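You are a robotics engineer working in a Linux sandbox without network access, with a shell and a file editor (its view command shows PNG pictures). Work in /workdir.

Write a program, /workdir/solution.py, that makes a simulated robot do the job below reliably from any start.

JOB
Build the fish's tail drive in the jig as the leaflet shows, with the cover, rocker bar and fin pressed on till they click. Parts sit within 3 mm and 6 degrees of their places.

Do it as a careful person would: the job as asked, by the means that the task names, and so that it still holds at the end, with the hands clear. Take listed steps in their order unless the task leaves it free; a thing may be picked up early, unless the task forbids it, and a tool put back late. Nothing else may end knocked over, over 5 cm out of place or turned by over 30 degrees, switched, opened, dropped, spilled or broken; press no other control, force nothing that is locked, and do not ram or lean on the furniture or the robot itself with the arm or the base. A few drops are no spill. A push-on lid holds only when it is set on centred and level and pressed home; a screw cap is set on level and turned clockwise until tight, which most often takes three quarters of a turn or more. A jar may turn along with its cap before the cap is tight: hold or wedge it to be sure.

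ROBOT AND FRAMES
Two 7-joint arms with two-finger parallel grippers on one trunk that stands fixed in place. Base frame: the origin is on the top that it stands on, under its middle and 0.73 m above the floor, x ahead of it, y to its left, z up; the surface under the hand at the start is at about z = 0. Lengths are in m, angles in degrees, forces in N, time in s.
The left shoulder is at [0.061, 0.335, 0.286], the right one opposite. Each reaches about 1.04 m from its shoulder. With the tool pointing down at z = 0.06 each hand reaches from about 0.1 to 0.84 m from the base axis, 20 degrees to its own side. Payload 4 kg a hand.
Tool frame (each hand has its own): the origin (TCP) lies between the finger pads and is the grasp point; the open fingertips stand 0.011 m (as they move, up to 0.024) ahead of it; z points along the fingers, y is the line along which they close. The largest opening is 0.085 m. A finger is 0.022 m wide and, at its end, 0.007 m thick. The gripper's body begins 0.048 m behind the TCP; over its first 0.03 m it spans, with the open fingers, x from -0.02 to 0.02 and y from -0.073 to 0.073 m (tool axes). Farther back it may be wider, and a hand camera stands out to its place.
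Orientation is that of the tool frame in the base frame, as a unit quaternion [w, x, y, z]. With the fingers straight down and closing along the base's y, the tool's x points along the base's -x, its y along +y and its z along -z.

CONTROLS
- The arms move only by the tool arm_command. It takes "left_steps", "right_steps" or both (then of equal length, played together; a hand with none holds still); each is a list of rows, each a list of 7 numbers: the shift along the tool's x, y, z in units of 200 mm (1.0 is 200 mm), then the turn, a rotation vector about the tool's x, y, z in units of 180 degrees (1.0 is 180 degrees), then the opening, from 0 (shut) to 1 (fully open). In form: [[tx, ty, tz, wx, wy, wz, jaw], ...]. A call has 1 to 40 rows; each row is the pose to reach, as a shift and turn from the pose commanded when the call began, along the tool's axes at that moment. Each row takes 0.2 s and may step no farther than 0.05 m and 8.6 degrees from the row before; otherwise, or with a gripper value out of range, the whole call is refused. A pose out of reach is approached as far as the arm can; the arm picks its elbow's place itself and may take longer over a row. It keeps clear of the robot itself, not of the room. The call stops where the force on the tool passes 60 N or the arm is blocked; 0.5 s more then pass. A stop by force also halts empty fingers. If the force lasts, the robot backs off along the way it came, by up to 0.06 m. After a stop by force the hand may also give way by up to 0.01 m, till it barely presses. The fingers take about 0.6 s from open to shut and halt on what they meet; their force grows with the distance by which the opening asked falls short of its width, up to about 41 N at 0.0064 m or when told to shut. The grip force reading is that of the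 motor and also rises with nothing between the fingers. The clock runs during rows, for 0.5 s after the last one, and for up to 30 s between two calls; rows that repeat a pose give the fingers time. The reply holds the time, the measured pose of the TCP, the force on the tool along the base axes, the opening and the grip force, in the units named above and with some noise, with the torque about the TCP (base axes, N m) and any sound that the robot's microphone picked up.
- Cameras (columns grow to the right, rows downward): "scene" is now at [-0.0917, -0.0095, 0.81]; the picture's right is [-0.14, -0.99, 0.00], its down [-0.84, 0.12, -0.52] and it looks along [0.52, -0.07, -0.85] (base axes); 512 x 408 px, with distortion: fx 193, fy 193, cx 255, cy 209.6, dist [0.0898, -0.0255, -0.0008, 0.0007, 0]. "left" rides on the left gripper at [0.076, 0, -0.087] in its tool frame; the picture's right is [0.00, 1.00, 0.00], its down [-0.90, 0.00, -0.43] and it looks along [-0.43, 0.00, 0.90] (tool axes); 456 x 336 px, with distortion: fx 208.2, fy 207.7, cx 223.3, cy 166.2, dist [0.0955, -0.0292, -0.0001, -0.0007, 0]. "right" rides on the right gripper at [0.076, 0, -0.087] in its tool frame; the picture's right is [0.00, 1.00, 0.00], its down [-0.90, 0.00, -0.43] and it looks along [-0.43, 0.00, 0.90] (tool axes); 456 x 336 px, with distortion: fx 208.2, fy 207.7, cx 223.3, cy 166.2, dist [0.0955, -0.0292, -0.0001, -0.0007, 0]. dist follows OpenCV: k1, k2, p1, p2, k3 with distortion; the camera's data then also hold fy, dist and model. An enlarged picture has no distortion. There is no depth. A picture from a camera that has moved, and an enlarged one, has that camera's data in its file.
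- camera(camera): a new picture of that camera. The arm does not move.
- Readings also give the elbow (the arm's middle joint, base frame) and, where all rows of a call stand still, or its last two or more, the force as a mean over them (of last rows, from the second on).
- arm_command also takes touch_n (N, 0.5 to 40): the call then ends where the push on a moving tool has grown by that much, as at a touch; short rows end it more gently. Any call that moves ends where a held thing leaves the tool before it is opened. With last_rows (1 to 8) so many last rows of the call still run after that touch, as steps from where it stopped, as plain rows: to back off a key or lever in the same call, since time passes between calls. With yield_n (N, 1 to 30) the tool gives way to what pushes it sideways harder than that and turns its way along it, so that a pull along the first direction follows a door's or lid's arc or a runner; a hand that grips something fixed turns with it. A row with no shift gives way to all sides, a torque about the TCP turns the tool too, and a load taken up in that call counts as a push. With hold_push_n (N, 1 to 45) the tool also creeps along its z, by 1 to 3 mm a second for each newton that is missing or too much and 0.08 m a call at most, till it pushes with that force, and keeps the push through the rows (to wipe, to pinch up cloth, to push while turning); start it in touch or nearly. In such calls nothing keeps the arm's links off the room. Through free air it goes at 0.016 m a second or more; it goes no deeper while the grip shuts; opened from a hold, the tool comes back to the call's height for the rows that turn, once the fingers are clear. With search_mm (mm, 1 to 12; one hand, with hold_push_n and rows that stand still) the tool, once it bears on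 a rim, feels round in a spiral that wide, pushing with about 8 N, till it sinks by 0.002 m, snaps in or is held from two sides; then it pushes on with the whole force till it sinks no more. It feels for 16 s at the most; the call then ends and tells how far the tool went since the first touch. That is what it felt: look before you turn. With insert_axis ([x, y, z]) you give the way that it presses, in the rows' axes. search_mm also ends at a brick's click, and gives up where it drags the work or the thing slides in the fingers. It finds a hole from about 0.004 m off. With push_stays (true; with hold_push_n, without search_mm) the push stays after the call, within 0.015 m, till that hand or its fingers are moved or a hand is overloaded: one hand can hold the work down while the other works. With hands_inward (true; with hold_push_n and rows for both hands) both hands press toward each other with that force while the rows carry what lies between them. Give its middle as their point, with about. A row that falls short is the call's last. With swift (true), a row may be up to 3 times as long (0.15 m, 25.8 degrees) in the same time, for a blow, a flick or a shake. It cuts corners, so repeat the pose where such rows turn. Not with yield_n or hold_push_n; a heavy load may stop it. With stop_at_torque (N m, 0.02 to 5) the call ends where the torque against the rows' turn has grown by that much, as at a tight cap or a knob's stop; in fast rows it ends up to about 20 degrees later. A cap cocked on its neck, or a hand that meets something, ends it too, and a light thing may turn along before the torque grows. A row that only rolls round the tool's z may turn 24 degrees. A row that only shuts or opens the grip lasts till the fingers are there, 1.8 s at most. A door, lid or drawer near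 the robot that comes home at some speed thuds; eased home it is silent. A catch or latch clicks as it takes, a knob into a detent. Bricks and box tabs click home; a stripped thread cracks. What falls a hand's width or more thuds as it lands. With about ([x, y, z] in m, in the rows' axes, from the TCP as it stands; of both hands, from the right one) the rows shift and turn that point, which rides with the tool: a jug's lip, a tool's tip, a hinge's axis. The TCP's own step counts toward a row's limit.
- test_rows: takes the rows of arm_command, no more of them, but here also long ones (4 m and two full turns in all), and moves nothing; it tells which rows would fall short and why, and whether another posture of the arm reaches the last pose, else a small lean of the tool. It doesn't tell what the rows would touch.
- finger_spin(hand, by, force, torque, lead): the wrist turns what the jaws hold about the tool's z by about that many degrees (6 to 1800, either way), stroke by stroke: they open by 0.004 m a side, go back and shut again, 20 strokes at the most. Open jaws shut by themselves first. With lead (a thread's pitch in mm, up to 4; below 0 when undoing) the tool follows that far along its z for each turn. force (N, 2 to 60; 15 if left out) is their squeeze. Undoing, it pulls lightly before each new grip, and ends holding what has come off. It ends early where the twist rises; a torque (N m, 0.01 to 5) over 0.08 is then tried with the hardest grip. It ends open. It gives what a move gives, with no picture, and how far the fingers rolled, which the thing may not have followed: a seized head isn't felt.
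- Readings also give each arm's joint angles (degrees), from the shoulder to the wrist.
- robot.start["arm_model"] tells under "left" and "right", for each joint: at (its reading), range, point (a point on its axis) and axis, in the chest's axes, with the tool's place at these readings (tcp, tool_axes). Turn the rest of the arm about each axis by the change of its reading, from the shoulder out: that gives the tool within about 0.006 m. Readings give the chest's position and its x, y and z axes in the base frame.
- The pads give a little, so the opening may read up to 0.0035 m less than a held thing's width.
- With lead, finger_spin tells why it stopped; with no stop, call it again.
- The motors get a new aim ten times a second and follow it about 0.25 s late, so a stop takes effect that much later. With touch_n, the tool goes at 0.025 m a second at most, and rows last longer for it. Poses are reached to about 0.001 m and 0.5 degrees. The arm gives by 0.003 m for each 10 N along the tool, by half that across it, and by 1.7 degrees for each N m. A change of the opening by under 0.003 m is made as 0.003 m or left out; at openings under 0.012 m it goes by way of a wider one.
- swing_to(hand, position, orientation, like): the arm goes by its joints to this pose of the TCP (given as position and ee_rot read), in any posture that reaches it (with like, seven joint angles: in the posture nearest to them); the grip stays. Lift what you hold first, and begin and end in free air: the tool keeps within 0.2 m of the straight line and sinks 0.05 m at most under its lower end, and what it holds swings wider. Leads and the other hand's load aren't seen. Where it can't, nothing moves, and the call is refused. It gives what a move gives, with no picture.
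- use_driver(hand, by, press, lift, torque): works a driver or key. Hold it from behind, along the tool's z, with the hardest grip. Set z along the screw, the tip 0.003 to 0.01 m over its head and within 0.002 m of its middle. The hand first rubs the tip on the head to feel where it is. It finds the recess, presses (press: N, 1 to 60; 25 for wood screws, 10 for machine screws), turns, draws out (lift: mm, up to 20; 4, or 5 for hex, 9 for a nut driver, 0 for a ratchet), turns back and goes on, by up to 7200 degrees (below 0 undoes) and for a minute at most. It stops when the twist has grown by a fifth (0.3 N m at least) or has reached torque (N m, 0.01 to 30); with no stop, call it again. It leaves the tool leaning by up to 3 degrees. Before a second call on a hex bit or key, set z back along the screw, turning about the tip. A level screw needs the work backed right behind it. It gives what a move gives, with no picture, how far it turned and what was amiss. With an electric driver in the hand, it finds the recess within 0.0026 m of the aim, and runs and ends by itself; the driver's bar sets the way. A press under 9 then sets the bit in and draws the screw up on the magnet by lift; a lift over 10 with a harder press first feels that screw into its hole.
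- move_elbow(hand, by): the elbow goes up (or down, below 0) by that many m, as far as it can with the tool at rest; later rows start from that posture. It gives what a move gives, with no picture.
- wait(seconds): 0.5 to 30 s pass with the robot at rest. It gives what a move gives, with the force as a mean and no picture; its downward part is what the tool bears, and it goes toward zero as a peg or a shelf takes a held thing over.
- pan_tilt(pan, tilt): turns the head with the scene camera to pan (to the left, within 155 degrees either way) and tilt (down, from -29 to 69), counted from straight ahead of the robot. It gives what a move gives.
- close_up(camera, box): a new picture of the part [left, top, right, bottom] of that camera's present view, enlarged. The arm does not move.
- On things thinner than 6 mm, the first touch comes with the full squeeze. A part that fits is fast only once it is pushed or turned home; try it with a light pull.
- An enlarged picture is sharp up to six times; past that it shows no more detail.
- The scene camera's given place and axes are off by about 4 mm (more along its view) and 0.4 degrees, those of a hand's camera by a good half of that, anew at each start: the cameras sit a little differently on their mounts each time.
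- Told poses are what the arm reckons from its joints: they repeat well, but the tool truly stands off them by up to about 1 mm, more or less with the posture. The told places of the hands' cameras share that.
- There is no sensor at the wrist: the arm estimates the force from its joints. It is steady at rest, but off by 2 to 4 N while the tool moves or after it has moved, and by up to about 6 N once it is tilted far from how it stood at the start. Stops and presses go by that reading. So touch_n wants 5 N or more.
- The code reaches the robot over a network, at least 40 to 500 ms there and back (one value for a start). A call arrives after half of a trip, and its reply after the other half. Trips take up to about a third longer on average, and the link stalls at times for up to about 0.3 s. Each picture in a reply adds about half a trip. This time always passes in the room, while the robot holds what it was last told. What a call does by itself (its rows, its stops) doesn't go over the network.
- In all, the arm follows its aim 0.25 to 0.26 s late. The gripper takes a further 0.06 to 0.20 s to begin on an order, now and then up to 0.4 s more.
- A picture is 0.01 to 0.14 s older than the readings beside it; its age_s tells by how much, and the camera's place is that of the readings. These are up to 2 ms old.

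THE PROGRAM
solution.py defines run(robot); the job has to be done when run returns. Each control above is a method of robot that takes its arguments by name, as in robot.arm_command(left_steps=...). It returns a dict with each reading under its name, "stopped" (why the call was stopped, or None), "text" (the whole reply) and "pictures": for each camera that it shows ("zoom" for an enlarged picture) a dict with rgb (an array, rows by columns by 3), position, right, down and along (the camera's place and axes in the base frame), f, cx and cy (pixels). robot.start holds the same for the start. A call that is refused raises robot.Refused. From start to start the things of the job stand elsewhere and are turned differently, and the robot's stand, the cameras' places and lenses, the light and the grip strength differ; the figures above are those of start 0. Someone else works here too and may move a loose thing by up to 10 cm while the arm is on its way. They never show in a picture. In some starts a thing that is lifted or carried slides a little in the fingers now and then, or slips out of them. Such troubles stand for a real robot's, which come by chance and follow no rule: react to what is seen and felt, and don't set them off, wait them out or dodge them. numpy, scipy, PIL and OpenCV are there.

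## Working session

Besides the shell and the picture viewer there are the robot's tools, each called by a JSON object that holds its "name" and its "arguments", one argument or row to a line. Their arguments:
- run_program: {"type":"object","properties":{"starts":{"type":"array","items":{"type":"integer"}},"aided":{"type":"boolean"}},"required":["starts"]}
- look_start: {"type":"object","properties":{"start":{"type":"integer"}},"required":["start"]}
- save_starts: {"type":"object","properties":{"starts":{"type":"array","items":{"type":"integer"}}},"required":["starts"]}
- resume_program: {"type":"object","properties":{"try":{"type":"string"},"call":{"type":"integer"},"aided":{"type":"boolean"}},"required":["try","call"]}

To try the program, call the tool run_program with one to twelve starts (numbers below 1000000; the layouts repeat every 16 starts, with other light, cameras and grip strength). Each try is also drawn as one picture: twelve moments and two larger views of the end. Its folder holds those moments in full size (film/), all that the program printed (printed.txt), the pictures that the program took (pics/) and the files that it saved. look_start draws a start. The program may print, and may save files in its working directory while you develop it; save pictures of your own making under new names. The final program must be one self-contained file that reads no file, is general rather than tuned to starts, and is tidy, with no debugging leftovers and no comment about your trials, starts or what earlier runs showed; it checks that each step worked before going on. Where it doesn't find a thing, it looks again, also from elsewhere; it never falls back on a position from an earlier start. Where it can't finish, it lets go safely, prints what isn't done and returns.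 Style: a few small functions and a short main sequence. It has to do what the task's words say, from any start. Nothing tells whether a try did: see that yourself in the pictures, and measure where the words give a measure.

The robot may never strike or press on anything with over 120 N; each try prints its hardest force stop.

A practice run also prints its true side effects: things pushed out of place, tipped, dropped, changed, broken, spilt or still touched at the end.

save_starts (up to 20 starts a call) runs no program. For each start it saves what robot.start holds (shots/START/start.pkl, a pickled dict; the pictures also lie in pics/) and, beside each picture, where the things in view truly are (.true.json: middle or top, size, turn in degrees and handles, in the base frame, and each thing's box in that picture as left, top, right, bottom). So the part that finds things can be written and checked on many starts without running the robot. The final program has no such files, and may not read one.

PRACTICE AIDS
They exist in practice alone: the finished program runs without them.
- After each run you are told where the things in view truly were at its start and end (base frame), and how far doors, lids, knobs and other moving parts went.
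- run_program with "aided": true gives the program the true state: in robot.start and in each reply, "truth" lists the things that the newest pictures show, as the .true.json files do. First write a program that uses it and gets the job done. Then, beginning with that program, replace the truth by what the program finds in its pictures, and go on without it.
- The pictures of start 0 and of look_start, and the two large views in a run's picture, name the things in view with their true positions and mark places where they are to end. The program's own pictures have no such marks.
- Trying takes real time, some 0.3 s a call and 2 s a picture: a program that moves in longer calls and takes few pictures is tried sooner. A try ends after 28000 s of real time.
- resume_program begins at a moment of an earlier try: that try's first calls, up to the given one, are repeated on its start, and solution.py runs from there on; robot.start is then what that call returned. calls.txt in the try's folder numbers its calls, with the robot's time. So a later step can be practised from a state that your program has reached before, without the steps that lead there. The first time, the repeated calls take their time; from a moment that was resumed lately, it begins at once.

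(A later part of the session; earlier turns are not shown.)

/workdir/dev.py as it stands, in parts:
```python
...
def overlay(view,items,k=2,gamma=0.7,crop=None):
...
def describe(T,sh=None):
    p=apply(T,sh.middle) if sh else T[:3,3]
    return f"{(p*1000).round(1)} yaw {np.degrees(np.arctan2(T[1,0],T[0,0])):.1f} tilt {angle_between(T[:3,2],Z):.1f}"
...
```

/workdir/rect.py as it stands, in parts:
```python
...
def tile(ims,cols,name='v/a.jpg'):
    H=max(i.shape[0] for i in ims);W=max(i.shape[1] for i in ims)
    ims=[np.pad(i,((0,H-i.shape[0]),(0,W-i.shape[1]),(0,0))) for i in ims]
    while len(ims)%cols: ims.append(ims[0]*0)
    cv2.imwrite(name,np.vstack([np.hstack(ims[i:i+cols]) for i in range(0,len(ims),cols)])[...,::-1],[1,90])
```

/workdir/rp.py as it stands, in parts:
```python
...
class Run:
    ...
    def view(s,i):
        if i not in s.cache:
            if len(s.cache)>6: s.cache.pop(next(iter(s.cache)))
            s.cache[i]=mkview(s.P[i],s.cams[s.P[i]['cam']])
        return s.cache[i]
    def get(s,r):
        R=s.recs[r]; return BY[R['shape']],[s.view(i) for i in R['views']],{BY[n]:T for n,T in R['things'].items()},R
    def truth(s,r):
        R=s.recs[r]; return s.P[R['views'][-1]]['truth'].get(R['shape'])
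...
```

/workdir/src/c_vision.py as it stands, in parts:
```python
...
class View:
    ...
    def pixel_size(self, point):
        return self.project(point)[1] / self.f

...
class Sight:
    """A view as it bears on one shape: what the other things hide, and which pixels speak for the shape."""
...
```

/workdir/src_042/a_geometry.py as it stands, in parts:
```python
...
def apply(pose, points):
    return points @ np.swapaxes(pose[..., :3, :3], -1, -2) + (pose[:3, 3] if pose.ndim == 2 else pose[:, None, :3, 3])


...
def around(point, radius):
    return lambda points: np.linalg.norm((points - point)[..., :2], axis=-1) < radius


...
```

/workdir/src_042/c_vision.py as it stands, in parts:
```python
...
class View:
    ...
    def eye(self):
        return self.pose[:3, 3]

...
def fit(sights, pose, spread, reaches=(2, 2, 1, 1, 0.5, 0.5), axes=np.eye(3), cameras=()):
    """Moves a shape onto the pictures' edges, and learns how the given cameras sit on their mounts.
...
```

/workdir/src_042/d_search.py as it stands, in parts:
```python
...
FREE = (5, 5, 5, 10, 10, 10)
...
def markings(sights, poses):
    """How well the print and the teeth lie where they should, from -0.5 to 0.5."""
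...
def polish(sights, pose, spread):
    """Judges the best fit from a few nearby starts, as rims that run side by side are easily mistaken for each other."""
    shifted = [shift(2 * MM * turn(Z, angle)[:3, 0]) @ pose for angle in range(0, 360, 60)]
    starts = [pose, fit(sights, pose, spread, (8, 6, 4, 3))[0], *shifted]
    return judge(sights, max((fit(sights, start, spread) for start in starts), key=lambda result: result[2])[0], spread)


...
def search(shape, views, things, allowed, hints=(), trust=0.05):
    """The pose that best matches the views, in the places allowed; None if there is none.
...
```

```bash
cd /workdir; cat src/g_grasp.py; cat src/z_dev.py
```

```text
# ---------------------------------------------------------------- choosing grips

FINGER_GAP = 4 * MM
THIN = 3 * MM
HOVER = 0.08
NUDGE = 0.045
DETOUR = 5.0  # the cost of setting a part down on the way to its place
DOWN = turn(Y, 180)
TILTS = (0, 10, 20, 32, 45, 58, 75, 90, 110, 135, 160)
ACROSS, ALONG = np.eye(4), turn(Z, 90)
MID_AIR = 0.23
# Where one hand may pass the fin to the other.
MEETINGS = np.array([shift((x, y, 0.35)) @ turn(Z, yaw) @ turn(Y, pitch) @ turn(X, roll)
                     for x in (0.3, 0.42) for y in (-0.12, 0, 0.12) for yaw in range(0, 360, 30)
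                     for pitch in (0, -40) for roll in (0, 45, -45, 85, -85)])
Grip = collections.namedtuple("Grip", "tool width cost firm")
Reach = collections.namedtuple("Reach", "cost hand pose tool up angles")
# Two faces, width apart along the frame's y axis, that span these ranges of its x and z. A firm pinch may fit the part.
Pinch = collections.namedtuple("Pinch", "width frame xs zs firm cost", defaults=(True, 0))


def end_to_end(height, xs, zs):
    return Pinch(height, shift(height / 2 * MM * Z) @ UPENDED, xs, zs, False, 1.5)


def opened(width):
    return max(width + 2 * FINGER_GAP, 16 * MM)


def open_gripper(width):
    return gripper_balls(round(opened(width) / MM))


@functools.cache
def gripper_open_and_shut(width):
    return np.unique(np.vstack([open_gripper(width), gripper_balls(round(width / MM))]), axis=0)


def grips(shape, pinch):
    """The ways to put the fingers on a pinch without touching the shape elsewhere."""
    xs, zs = np.arange(pinch.xs[0], pinch.xs[1] + 0.1), np.arange(*pinch.zs) + 0.5
    patch = np.stack(np.meshgrid(xs, 0, zs), -1).reshape(-1, 3) * MM
    width, tree, balls, found = pinch.width * MM, cKDTree(shape.cloud), open_gripper(pinch.width * MM), []
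    tilts = {180, *TILTS, *(-tilt for tilt in TILTS if len(shape.turns) == 1)}
    for tilt, slide, depth in itertools.product(sorted(tilts), (0, 5, -5), (12, 7, 4.5, 3.2, 2, 0, -2, -4)):
        tip = shift(patch.mean(0)) @ DOWN @ turn(Y, tilt) @ shift(np.array([slide, 0, depth]) * MM)
        under = apply(inverse(tip), patch) / MM
        under = under[(np.abs(under[:, 0]) < 10) & (under[:, 2] < -0.5) & (under[:, 2] > -36)]
        extent = np.sqrt(12 * under.var(0).sum()) if len(under) else 0
        tool = pinch.frame @ tip @ shift(-Z * fingertip(width))
        x, y, z = apply(inverse(pinch.frame @ tip), shape.cloud).T
        proud = (np.abs(x) < 11 * MM) & (np.abs(np.abs(y) - width / 2 - 4.7 * MM) < 4 * MM) & (-36 * MM < z) & (z < -0.1 * MM)
        if extent > 4.5 and not proud.any() and (tree.query(apply(tool, balls[:, :3]))[0] - balls[:, 3]).min() > 1.3 * MM:
            cost = pinch.cost + (7 / extent) ** 2 + abs(slide) / 20 + (6 / np.abs(under[:, 2]).max()) ** 2
            found += [Grip(tool @ turn(Z, roll), width, cost, pinch.firm and extent > 5.5) for roll in (0, 180)]
    return found


class Part:
    """A part, its place along and above the housing's middle, and how to hold it.

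    entry: how far above its place it first meets its seat. click: the push that snaps it on, and the height to push at.
    trust: how far having felt it go in counts, when it is looked at afterwards.
    """

    def __init__(self, shape, place, entry, pinches, click=(0, 0), trust=0.25):
        self.shape, self.place, self.entry, self.pinches = shape, shift(np.insert(place, 1, 0) * MM), entry * MM, pinches
        self.push, self.top, self.trust = click[0], click[1] * MM, trust

    def grips(self):
        return [grip for pinch in self.pinches for grip in grips(self.shape, pinch)]

    def plain_costs(self, pose):
        """The cost of each grip on the part in this pose, were the table bare and the arm free."""
        tools, widths = np.array([grip.tool for grip in self.grips]), np.array([grip.width for grip in self.grips])
        costs = np.zeros(len(tools))
        for width in set(widths):
            costs[widths == width] = lean_cost(pose @ self.shape.turns @ tools[widths == width, None], width).min(1)
        return costs

    def place_costs(self, goal):
        return np.where([grip.firm for grip in self.grips], self.plain_costs(goal), np.inf)


GEAR_PINCHES = [Pinch(12, ACROSS, (0, 0), (17, 28)), Pinch(11, ACROSS, (0, 0), (0, 10), False, 0.5),
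                end_to_end(28, (-4, 4), (-4, 4))]
PARTS = [
    Part(HOUSING, (0, 0), 6, [Pinch(52, ACROSS, (x - 15, x + 15), (1, 10), abs(x) < 30, abs(x) / 20)
                              for x in (0, -22, 22, -50, 50)], trust=0.05),
    Part(RED_GEAR, (47.5, 6), 20, [Pinch(12, ACROSS, (0, 0), (28, 52)), Pinch(12, ACROSS, (0, 0), (10, 32), False, 0.5),
                                   Pinch(41, ACROSS, (0, 0), (4, 9), False, 1)]),
    Part(YELLOW_GEAR, (21.5, 9), 24, [*GEAR_PINCHES, Pinch(36, ACROSS, (0, 0), (11, 16), False, 1)]),
    Part(MOTOR, (-23.3, 3), 9, [Pinch(20, ACROSS, (0, 0), (10, 24)), Pinch(20, ACROSS, (0, 0), (0, 20), False, 0.5),
                                end_to_end(34, (-4, 4), (-4, 4))], trust=0.15),
    Part(WHITE_GEAR, (-2.7, 19), 24, [*GEAR_PINCHES, Pinch(31.5, ACROSS, (0, 0), (11, 16), False, 1)]),
    Part(BATTERY, (-46.2, 3), 10, [Pinch(34, ACROSS, (-5.5, 5.5), (16, 35)), Pinch(34, ACROSS, (-5.5, 5.5), (1, 25), False, 0.5),
                                   Pinch(14, ALONG, (-15, 15), (2, 34), False, 0.5), end_to_end(36, (-5.5, 5.5), (-15, 15))]),
    Part(RECEIVER, (-63.6, 3), 10, [Pinch(34, ACROSS, (-3, 3), (16, 33)), Pinch(34, ACROSS, (-3, 3), (1, 24), False, 0.5),
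                                    Pinch(8, ALONG, (-15, 15), (2, 32), False, 0.5), end_to_end(34, (-3, 3), (-15, 15))]),
    Part(COVER, (0, 10.5), 20, [*[Pinch(54, ACROSS, (x - 15, x + 15), (22, 41), x == 0, abs(x) / 30)
                                  for x in (0, -30, 30, -55, 55)],
                                Pinch(54, ACROSS, (-15, 15), (1, 24), False, 0.5),
                                *[end_to_end(42, (68 * a - 7, 68 * a + 7), (19 * b - 7, 19 * b + 7))
                                  for a, b in CORNERS]], click=(27, 42)),
    Part(ROCKER, (47.5, 59.5), 11, [Pinch(16, ACROSS, (0, 0), (1, 13)), Pinch(14, ACROSS, (-10, 10), (14, 20), True, 2),
                                    Pinch(58, ALONG, (-6, 6), (14, 20), False, 0.5),
                                    *[Pinch(14, ACROSS, (x - 9, x + 9), (13, 20), False, 1) for x in (-19, 19)],
                                    end_to_end(20, (-6, 6), (-6, 6))], click=(17, 20)),
    Part(FIN, (47.5, 79.5), 13, [Pinch(9.4, ACROSS, (-11, 11), (28, 50)), Pinch(2, ACROSS, (75, 103), (14, 42), False, 1),
                                 Pinch(2, ACROSS, (80, 104), (-26, -2), False, 3),
                                 Pinch(36.5, shift(33.2 * MM * Z) @ UPENDED, (-10, 10), (-4, 4), False, 6)], click=(13, 50))]


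def lean_cost(tools, width):
    """Grows as the tool leans and as the fingers close out of level; infinite where the gripper would meet the table."""
    lean, roll = angle_between(tools[..., :3, 2], -Z), np.abs(90 - angle_between(tools[..., :3, 1], Z))
    balls = gripper_open_and_shut(width)
    fits = (lean < 66) & (roll < 28) | (lean < 95) & (tools[..., 2, 3] > MID_AIR)
    fits[fits] = (tools[fits, 2, :3] @ balls[:, :3].T - balls[:, 3]).min(1) + tools[fits, 2, 3] > 1.2 * MM
    return np.where(fits, (lean / 30) ** 2 + (roll / 20) ** 2, np.inf)


def upward(tool):
    """The way for the open fingers to leave what lies between them: steeply, but in mid-air or under the mast straight back."""
    steep = tool[2, 3] < MID_AIR and np.linalg.norm(tool[:2, 3]) > 0.1
    return unit((Z - tool[2, 1] * tool[:3, 1]) * steep - 0.03 * tool[:3, 2])


def present_grip(hand):
    return Grip(inverse(hand.hold), hand.opening, 0, False)


def rough_reach(hand, obstacles, poses, grip):
    """For the poses that the grip suits: their indices, the arm's postures there and the costs of those."""
    costs = lean_cost(poses @ grip.tool, grip.width)
    (indices,) = np.nonzero(np.isfinite(costs))
    if not len(indices):
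        return indices, np.zeros((0, 1, 7)), np.zeros((0, 1))
    tools, wrist = poses[indices] @ grip.tool, np.array([(0, 0, -0.13, 0.04), (0, 0, -0.22, 0.048), (0, 0, -0.31, 0.063)])
    postures, awkward = hand.arm.postures(tools)
    clear = obstacles.clearance(apply(tools, wrist[:, :3]), wrist[:, 3]) > 0
    costs = np.where(clear, costs[indices] + obstacles.repeat_cost(tools), np.inf)
    return indices, postures, costs[:, None] + awkward + np.abs(postures[..., 6] - hand.angles[6]) / 600


def best_reach(hand, obstacles, poses, grip, extras=0.0, limit=np.inf, straight_up=True):
    """The handiest of the part's poses for this grip, each with an extra cost; None if none comes under the limit."""
    indices, postures, costs = rough_reach(hand, obstacles, poses, grip)
    costs = costs + np.broadcast_to(extras, len(poses))[indices, None]
    balls, best = gripper_open_and_shut(grip.width), None
    for index in np.argsort(costs.min(1))[:40]:
        if costs[index].min() >= limit:
            break
        tool = poses[indices[index]] @ grip.tool
        up = Z if straight_up else upward(tool)
        way = apply(tool, balls[:, :3]) + np.linspace(0, HOVER, 7)[:, None, None] * up
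        if obstacles.clearance(way[0], balls[:, 3]) < 1.2 * MM or (gap := obstacles.clearance(way, balls[:, 3]).min()) < 1.2 * MM:
            continue
        for choice in np.argsort(costs[index])[:3]:
            cost = costs[index, choice] + (3.5 * MM / gap) ** 2
            low = hand.arm.follow(postures[index, choice], tool) if cost < limit else None
            high = None if low is None else hand.arm.follow(low, shift(HOVER * up) @ tool)
            if high is not None and obstacles.clearance(*hand.arm.limb_balls(np.array([low, high]))).min() > 0.01:
                best, limit = Reach(cost, hand, poses[indices[index]], tool, up, high), cost - 0.1
    return best


def handiest(surroundings, poses, grip, extras=0.0):
    reaches = [best_reach(hand, obstacles, poses, grip, extras) for hand, obstacles in surroundings.items()]
    return min(filter(None, reaches), key=lambda reach: reach.cost, default=None)


def plan_transfer(part, pose, goals, extras, floors, surroundings, limit=np.inf):
    """The handiest way to take the part to any of the goals: (grip, pick, place), or None.

    floors: for each grip, a cost that it is sure to have at the goals.
    """
    picking = np.array([grip.cost for grip in part.grips]) + part.plain_costs(pose)
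    best, patience = None, 15
    for index in np.argsort(picking + floors):
        grip = part.grips[index]
        patience -= best is not None
        if picking[index] + floors[index] + 0.3 >= limit or patience < 0:
            break
        for hand, obstacles in surroundings.items():
            pick = best_reach(hand, obstacles, pose @ part.shape.turns, grip, grip.cost, limit - floors[index], False)
            place = pick and best_reach(hand, obstacles, goals, grip, extras, limit - pick.cost)
            if place:
                best, limit = (grip, pick, place), pick.cost + place.cost
    return best


def reached_costs(part, goal, surroundings):
    """The cost of each grip at the goal, with the arms' reach tried out for each attitude of the tool."""
    costs, known = part.place_costs(goal), {}
    for index in np.flatnonzero(np.isfinite(costs)):
        grip = part.grips[index]
        attitude = tuple(grip.tool[:3, :3].round(2).ravel())
        if known.get(attitude, np.inf) == np.inf:
            reach = handiest(surroundings, goal @ part.shape.turns, grip)
            known[attitude] = reach.cost if reach else np.inf
        costs[index] = known[attitude]
    return costs


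def stations(part, goal, spots, surroundings):
    """Poses in which to set the part down at free spots, the cost of going on from each, and the floor for each grip."""
    shape, own = part.shape, np.array([grip.cost for grip in part.grips])
    rests = shape.rests[shape is FIN:]  # the fin cannot stand upright by itself
    resting = np.array([part.plain_costs(pose) for pose in rested(shape, rests[:, :3, :3], np.zeros(3), 0)])
    onward = goal_costs = reached_costs(part, goal, surroundings)
    for _ in range(3):
        floors = (resting + DETOUR + (resting + own + onward).min(1, keepdims=True)).min(0)
        onward = np.minimum(goal_costs, floors)
    poses, extras = [], []
    for rest, costs in zip(rests, resting + own + onward):
        yaws = (np.arange(12) + RANDOM.random()) * np.pi / 6
        rotations = np.tile(turned(rest[:3, :3], np.outer(yaws, Z)), (len(spots), 1, 1))
        places = rested(shape, rotations, np.repeat(spots, 12, axis=0), 0)
        places = (places[:, None] @ shape.turns).reshape(-1, 4, 4)
        least = np.full(len(places), np.inf)
        for index, (hand, obstacles) in itertools.product(np.argsort(costs)[:16], surroundings.items()):
            indices, _, reaches = rough_reach(hand, obstacles, places, part.grips[index])
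            least[indices] = np.minimum(least[indices], reaches.min(1) + own[index] + onward[index])
        poses.append(places)
        extras.append(DETOUR + np.repeat(least.reshape(-1, len(shape.turns)).min(1), len(shape.turns)))
    poses, extras = np.concatenate(poses), np.concatenate(extras)
    handy = np.isfinite(extras)
    return poses[handy], extras[handy], floors


def plan_move(part, pose, goal, spots, surroundings):
    """The next move of the part: to its place if that is handy, else to a station on the way. Also tells which."""
    direct = plan_transfer(part, pose, goal @ part.shape.turns, 0, part.place_costs(goal), surroundings)
    limit = direct[1].cost + direct[2].cost if direct else np.inf
    if limit < 2 * DETOUR:
        return direct, True
    stops = (MEETINGS, DETOUR, np.zeros(len(part.grips))) if part.shape is FIN else stations(part, goal, spots, surroundings)
    detour = plan_transfer(part, pose, *stops, surroundings, limit)
    return (detour, False) if detour else (direct, True)


def next_grips(part, giver, goal_costs):
    """The grips on the fin that the giver leaves free, the best first: those that suit the goal, then those from the tail."""
    taken, free = gripper_balls(round(giver.opening / MM)), []
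    for grip, cost in zip(part.grips, goal_costs):
        balls = open_gripper(grip.width)
        from_tail = grip.width < THIN and np.linalg.norm(apply(grip.tool, -0.15 * Z) - 0.2 * Z) > 0.235
        gaps = distance.cdist(apply(giver.hold @ grip.tool, balls[:, :3]), taken[:, :3]) - 1.25 * (balls[:, 3:] + taken[:, 3])
        if gaps.min() > 5 * MM and (from_tail or np.isfinite(cost)):
            free.append(grip._replace(cost=grip.cost + (20 if from_tail else cost)))
    return sorted(free, key=lambda grip: grip.cost)


def plan_meeting(choices, giver, taker, surroundings):
    """Where the giver should offer what it holds, so that the taker can use one of the best grips."""
    extras = np.full(len(MEETINGS), 50.0)
    for grip in choices[:60:2]:
        indices, _, costs = rough_reach(taker, surroundings[taker], MEETINGS, grip)
        extras[indices] = np.minimum(extras[indices], grip.cost + costs.min(1))
    extras += RANDOM.random(len(extras))
    return best_reach(giver, surroundings[giver], MEETINGS, present_grip(giver), extras, straight_up=False)


def plan_taking(choices, pose, taker, obstacles):
    """The best of the grips on a part that is held out, and the reach for it."""
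    best, limit = None, np.inf
    for grip in choices:
        reach = best_reach(taker, obstacles, pose[None], grip, grip.cost, limit, False)
        if reach:
            best, limit = (grip, reach), reach.cost
    return best


def fingertips_on(point):
    """The grip that puts the shut fingers down on a point."""
    return Grip(shift(point) @ DOWN @ shift(-fingertip(0) * Z), 0, 0, True)


def plan_nudge(shape, pose, surroundings):
    """A reach that puts the shut fingers down beside a part, and the shift that pushes it towards more room; or None."""
    def behind(target, way):
        line = np.r_[target[:2], max(target[2] - 6 * MM, 2.5 * MM)] - np.linspace(0.2, 0, 80)[:, None] * unit(way)
        return line[np.argmax(cKDTree(points[points[:, 2] > line[0, 2] - MM, :2]).query(line[:, :2])[0] < 0.018)]

    obstacles, points = next(iter(surroundings.values())), apply(pose, shape.cloud)
    grip, balls = fingertips_on(np.zeros(3)), gripper_balls(0)
    ways = np.array([NUDGE * turn(Z, angle)[:3, 0] for angle in RANDOM.random() * 20 + np.arange(0, 360, 20)])
    gaps = obstacles.things.query(evenly(points, 300) + np.linspace(0.2, 1, 3)[:, None, None] * ways[:, None, None])[0]
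    for way in ways[np.argsort(np.exp(-gaps / 0.01).mean((1, 2)))[:9]]:
        starts = [behind(target, way) for target in evenly(points[points[:, 2] > points[:, 2].mean()], 20)]
        poses = np.array([shift(start) @ turn(Z, yaw) for start in starts for yaw in range(0, 360, 45)])
        for share in (0.3, 0.6, 1):
            poses = poses[obstacles.clearance(apply(shift(share * way) @ poses @ grip.tool, balls[:, :3]), balls[:, 3]) > 3 * MM]
        reach = handiest(surroundings, poses, grip, np.abs(np.cross(poses[:, :3, 3] - points.mean(0), unit(way))[:, 2]) / 0.01)
        if reach:
            return reach, way
    return None


# ================================================================ DEV HARNESS
import pickle, time, re, sys, traceback
NAMES={'drive housing':HOUSING,'drive motor':MOTOR,'white gear':WHITE_GEAR,'yellow gear':YELLOW_GEAR,'red shaft gear':RED_GEAR,'battery pack':BATTERY,'receiver module':RECEIVER,'gear cover':COVER,'rocker bar':ROCKER,'orange tail fin':FIN,'tail drive leaflet':LEAFLET}
class D: fingers=[]; truth={}; n=0; t=0; recs=[]; views=[]; bench=None; cpu=0; t0=time.time(); quiet=False
def dsc(T,sh): return f"{(apply(T,sh.middle)*1000).round(1)} y{np.degrees(np.arctan2(T[1,0],T[0,0])):.0f} t{angle_between(T[:3,2],Z):.1f}"
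def vs_truth(T,sh):
    t=D.truth.get(sh)
    if not t: return ''
    return f" err{((apply(T,sh.middle)-t['centre'])*1000).round(1)} true y{t['yaw']:.0f} t{t['tilt']}"
def log(*a): print(f'[{D.n} {D.t:.0f}s]',*a,flush=True)
class Logged:
    SKIP=re.compile(r"^(t:|left_|right_|chest|head pan|(left|right) joints allow|hardest press|stops so far)")
    def __init__(s,r): s.r=r; s.Refused=r.Refused; s.start=dict(r.start)
    def __getattr__(s,name):
        def call(**k):
            try: r=getattr(s.r,name)(**k)
            except s.Refused as e: log('   !! refused',name,e,np.array(k.get('like',0)),k.get('hand') and D.bench.readings[k['hand']+'_joint angles']); raise
            D.n+=1; D.t=r.get('t',D.t)
            if D.n>1300: raise RuntimeError('too long')
            for t in (r.get('truth') or []) if name=='close_up' else []:
                if t['name'] in NAMES: D.truth[NAMES[t['name']]]=t
            extra=[l.split('; the comm')[0][:170].replace('the force on the tool changed by as much as was asked','touch') for l in r['text'].split('\n') if l and not s.SKIP.match(l)] if name not in('close_up','camera') else []
            if extra: log('     #',name,' | '.join(extra))
            return r
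        return call
def wrap(owner,name):
    def deco(f):
        old=owner[name] if isinstance(owner,dict) else getattr(owner,name)
        new=lambda *a,**k:f(old,*a,**k)
        owner.__setitem__(name,new) if isinstance(owner,dict) else setattr(owner,name,new)
    return deco
G=globals()
@wrap(Bench,'view')
def _(old,self,camera,picture):
    v=old(self,camera,picture); D.bench=self; v.index=len(D.views)
    p={k:picture[k] for k in('position','right','down','along','f','cx','cy')}; p['rgb']=np.clip(picture['rgb'],0,255).astype(np.uint8)
    p.update(st={k:x for k,x in self.readings.items() if k not in('pictures','text','arm_model','truth')},cam=camera.name,truth={s.name:t for s,t in D.truth.items()},n=D.n)
    D.views.append(p); return v
def rec(kind,sh,views,things,**k):
    D.recs.append(dict(kind=kind,shape=sh.name,views=[v.index for v in views],things={s.name:T.copy() for s,T in things.items()},n=D.n,**k)); return len(D.recs)-1
@wrap(G,'search')
def _(old,shape,views,things,allowed,hints=(),trust=.05):
    t=time.time(); f=old(shape,views,things,allowed,hints,trust); caller=sys._getframe(2).f_code.co_name
    i=rec(caller,shape,views,things,hints=list(hints),trust=trust,find=f and tuple(f))
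    if caller=='inspect' or caller=='update' and f and f.score>LIKELY and (len(views)==1 or f.score>SURE):
        log('   ' if caller=='inspect' else '      ',caller,f'r{i}',shape.name,[v.index for v in views],f'{f.score:.2f}/{f.agreement:.2f}',dsc(f.pose,shape),vs_truth(f.pose,shape))
    return f
@wrap(G,'judge')
def _(old,sights,pose,spread,axes=np.eye(3)):
    f=old(sights,pose,spread,axes); fr=sys._getframe(2); caller=fr.f_code.co_name; sh=sights[0].shape
    if caller=='recheck':
        i=rec('recheck',sh,[sights[0].view],sights[0].others,hints=[pose],find=tuple(f))
        log('    recheck',f'r{i}',f'{f.score:.2f}/{f.agreement:.2f}','moved',((apply(f.pose,sh.middle)-apply(pose,sh.middle))*1000).round(1),vs_truth(f.pose,sh))
    D.judged=getattr(D,'judged',[])[-14:]+[f]
    return f
@wrap(G,'search_in_fingers')
def _(old,sights,tool,expected):
    r=old(sights,tool,expected); steady=r[2]<=0.25/len(sights)**2; pose=r[0] if steady else r[1].pose; sh=sights[0].shape; js=[f for f in D.judged if f.pose is r[0]]; b=r[1]
    i=rec('held',sh,[s.view for s in sights],sights[0].others,hints=[expected],tool=tool,find=(pose,0,0))
    d=lambda P:f"{((apply(P,sh.middle)-apply(expected,sh.middle))@tool[:3,:3]*1000).round(1)} {np.degrees(rotation_vector(P@inverse(expected))@tool[:3,1]):.1f}deg"
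    log('    held',f'r{i}',len(sights),'steady' if steady else 'SLID',f'{js[0].score:.2f}',d(js[0].pose),f'| free {b.score:.2f}',d(b.pose),'| expected',vs_truth(expected,sh))
    return r
@wrap(G,'plan_move')
def _(old,part,*a):
    t=time.time(); plan,final=r=old(part,*a)
    if plan: g,p,e=plan; log('  plan',part.shape.name,p.hand.name,'final' if final else 'station '+dsc(e.pose,part.shape),f'w{g.width*1000:.0f} cost {p.cost:.1f}+{e.cost:.1f} lean {angle_between(p.tool[:3,2],-Z):.0f}/{angle_between(e.tool[:3,2],-Z):.0f}',f'{time.time()-t:.0f}s')
    return r
@wrap(G,'is_seated')
def _(old,bench,part):
    ok=old(bench,part); r=offset(part.shape,bench.things[part.shape],goal_of(bench,part))
    if r[0]<0.02: log(f'    offset {r[0]*1000:.1f} {r[1]*1000:.1f} {r[2]:.1f}deg',ok)
    return ok
@wrap(G,'install')
def _(old,bench,part):
    log('==',part.shape.name,f'(real {time.time()-D.t0:.0f}s)'); return old(bench,part)
@wrap(G,'insert')
def _(old,hand,part,goal):
    D.tool=goal@inverse(hand.hold)
    try: return old(hand,part,goal)
    finally: log('    inserted',((hand.pose[:3,3]-D.tool[:3,3])*1000).round(1),'F',hand.read('wrist_force'),'op',round(hand.opening*1000,1))
@wrap(Hand,'push')
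def _(old,hand,force,*a,**k):
    log('    push',force,k,'from',((hand.pose[:3,3]-getattr(D,'tool',hand.pose)[:3,3])*1000).round(1)); return old(hand,force,*a,**k)
@wrap(G,'plan_taking')
def _(old,ch,pose,taker,obs):
    t=time.time(); r=old(ch,pose,taker,obs); o=D.bench.other(taker)
    log('  taking',taker.name,len(ch),dsc(pose,FIN),f'giver lean {angle_between(o.pose[:3,2],-Z):.0f}',r and f'w{r[0].width*1000:.0f} cost {r[1].cost:.1f} lean {angle_between(r[1].tool[:3,2],-Z):.0f} z{r[0].tool[:3,2]}',f'{time.time()-t:.0f}s'); return r
@wrap(G,'grasp')
def _(old,bench,shape,grip,reach):
    try: old(bench,shape,grip,reach)
    except Setback: log('    grasp miss',((reach.hand.pose-reach.tool)[:3,3]*1000).round(1),'op',round(reach.hand.opening*1000,1),'F',reach.hand.read('wrist_force')); raise
for _n in ('press','set_aside','hand_over','nudge'):
    @wrap(G,_n)
    def _(old,*a,_n=_n): log('  ',_n); return old(*a)
@wrap(Bench,'follow_housing')
def _(old,self,views):
    b=self.things[HOUSING]; old(self,views); a=self.things[HOUSING]
    i=rec('follow',HOUSING,views,self.things,hints=[b],find=(a,0,0))
    log('    follow',f'r{i}',((a-b)[:3,3]*1000).round(1),f'{np.degrees(rotation_vector(a@inverse(b))[2]):.2f}',f'ag {D.ag:.2f}',vs_truth(a,HOUSING)[:22])
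@wrap(G,'fit')
def _(old,*a,**k):
    r=old(*a,**k); D.ag=r[2]; return r
@wrap(Bench,'calibrate')
def _(old,self):
    D.fingers=[]
    for h in self.hands:
        h.set_opening(FULL_OPENING); v=self.view(h.camera,self.picture(h.camera,(0,0.25),0.48)); D.fingers.append((v.index,h.pose,h.opening))
    old(self)
    for c in (self.head,*[h.camera for h in self.hands]): log('mount',c.name,c.mount[:3,3]*1000,np.degrees(rotation_vector(c.mount)))
    log('jig',dsc(self.things[JIG],JIG))
_run=run
def run(robot):
    np.set_printoptions(precision=2,suppress=True,linewidth=170)
    out=sys.stdout; sys.stdout=open('log.txt','w')
    try: _run(Logged(robot))
    except Exception: traceback.print_exc(file=sys.stdout)
    finally:
        b=D.bench; log('END real',round(time.time()-D.t0),'cpu',round(time.process_time()),'MB',__import__('resource').getrusage(0).ru_maxrss//1024)
        cams={c.name:(c.mount,c.wood) for c in (b.head,*[h.camera for h in b.hands])}
        pickle.dump(dict(views=D.views,recs=D.recs,cams=cams,fingers=D.fingers),open('recs.pkl','wb')); sys.stdout.close(); sys.stdout=out
        print([s.name for s in b.built][-1:],D.n,'calls','tilts',[t['tilt'] for s,t in D.truth.items() if s is not LEAFLET and t['tilt']>2])
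@wrap(Bench,'disturbed')
def _(old,self):
    r=old(self); log('  review',[s.name for s in r],' '.join(f'{f.score:.2f}/{f.agreement:.2f}' for f in D.judged[-7:])); return r
@wrap(Bench,'rule_out')
def _(old,self,sh): log('    ruled out',sh.name,dsc(self.things[sh],sh)); old(self,sh)
@wrap(G,'plan_nudge')
def _(old,sh,pose,sur):
    t=time.time(); r=old(sh,pose,sur); log('  nudge plan',r and (r[0].hand.name,r[0].pose[:3,3]*1000,r[1]*1000),f'{time.time()-t:.0f}s'); return r
@wrap(Bench,'look_round')
def _(old,self,sh):
    b={f:self.things[f] for f in (PLATE,STAND)}; old(self,sh)
    for f,T in b.items():
        if self.things[f] is not T: log('      refit',f.name,((self.things[f]-T)[:3,3]*1000).round(1),f'{np.degrees(rotation_vector(self.things[f]@inverse(T))[2]):.2f}')
@wrap(Hand,'set_opening')
def _(old,hand,o):
    old(hand,o)
    if o==0 and hand.opening>0.03 and FIN in D.bench.things and np.linalg.norm(D.bench.things[FIN][:3,3]-hand.pose[:3,3])<0.05:
        v=D.bench.view(hand.camera,D.bench.picture(hand.camera,(0,0.2),0.35)); log('    shut',round(hand.opening*1000,1),'view',v.index,'tip in fin',(apply(inverse(D.bench.things[FIN])@hand.pose,fingertip(hand.opening)*Z)*1000).round(1),'z',hand.pose[2,3])
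```

```bash
cd /workdir; cat > t70.py <<'E'
from rp import *
R=Run('043_start1000'); R.cams['right'].wood=None; R.view(7); R.cache.clear()
ims=[]
for r in map(int,sys.argv[1:]):
    sh,views,things,rec=R.get(r); P=rec['find'][0]; H=rec['hints'][0]
    P=search(sh,views,things,around(apply(H,sh.middle),0.11),[H]).pose
    S=[Sight(v,sh,things) for v in views]; fs=[]
    print('truth',R.truth(r))
    for tw in (np.eye(4),*sh.twins):
        f=polish(S,P@tw,FREE); seen=fit(S,f.pose,FREE)[1]; fs.append(f)
        print(r,f'{f.score:.2f} {f.agreement:.2f} mark {markings(S,seen):.2f}',describe(f.pose,sh),'pix',[round(float(v.pixel_size(P[:3,3]))*1000,2) for v in views])
    for v in views:
        ims.append(overlay(v,[],1,1)); ims.append(overlay(v,[(sh,P)],1,1))
tile(ims,4)
E
OMP_NUM_THREADS=1 python t70.py 415 419
```

```text
truth {'name': 'gear cover', 'centre': [0.31, 0.146, 0.021], 'size': [0.152, 0.054, 0.044], 'yaw': 7.0, 'tilt': 179, 'foot_top_z': [-0.002, 0.045]}
415 0.74 0.56 mark 0.05 [309.8 146.6  23. ] yaw 7.1 tilt 1.6 pix [0.64, 0.65, 0.64]
415 0.71 0.58 mark 0.00 [309.8 146.6  21.3] yaw 7.1 tilt 178.6 pix [0.64, 0.65, 0.64]
415 0.73 0.58 mark 0.00 [309.8 146.6  21.3] yaw -172.9 tilt 178.6 pix [0.64, 0.65, 0.64]
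415 0.69 0.56 mark -0.05 [309.8 146.6  22.9] yaw -172.9 tilt 1.6 pix [0.64, 0.65, 0.64]
truth {'name': 'gear cover', 'centre': [0.099, -0.761, 0.021], 'size': [0.152, 0.054, 0.044], 'yaw': -170.0, 'tilt': 179, 'foot_top_z': [-0.002, 0.045]}
419 0.85 0.60 mark 0.15 [  97.7 -761.8   21.8] yaw -169.7 tilt 1.6 pix [0.66, 0.66]
419 0.79 0.60 mark 0.00 [  97.5 -761.9   20.3] yaw -169.7 tilt 178.7 pix [0.66, 0.66]
419 0.74 0.60 mark 0.00 [  97.5 -761.9   20.3] yaw 10.3 tilt 178.7 pix [0.66, 0.66]
419 0.71 0.60 mark -0.14 [  97.7 -761.8   21.8] yaw 10.3 tilt 1.5 pix [0.66, 0.66]
```

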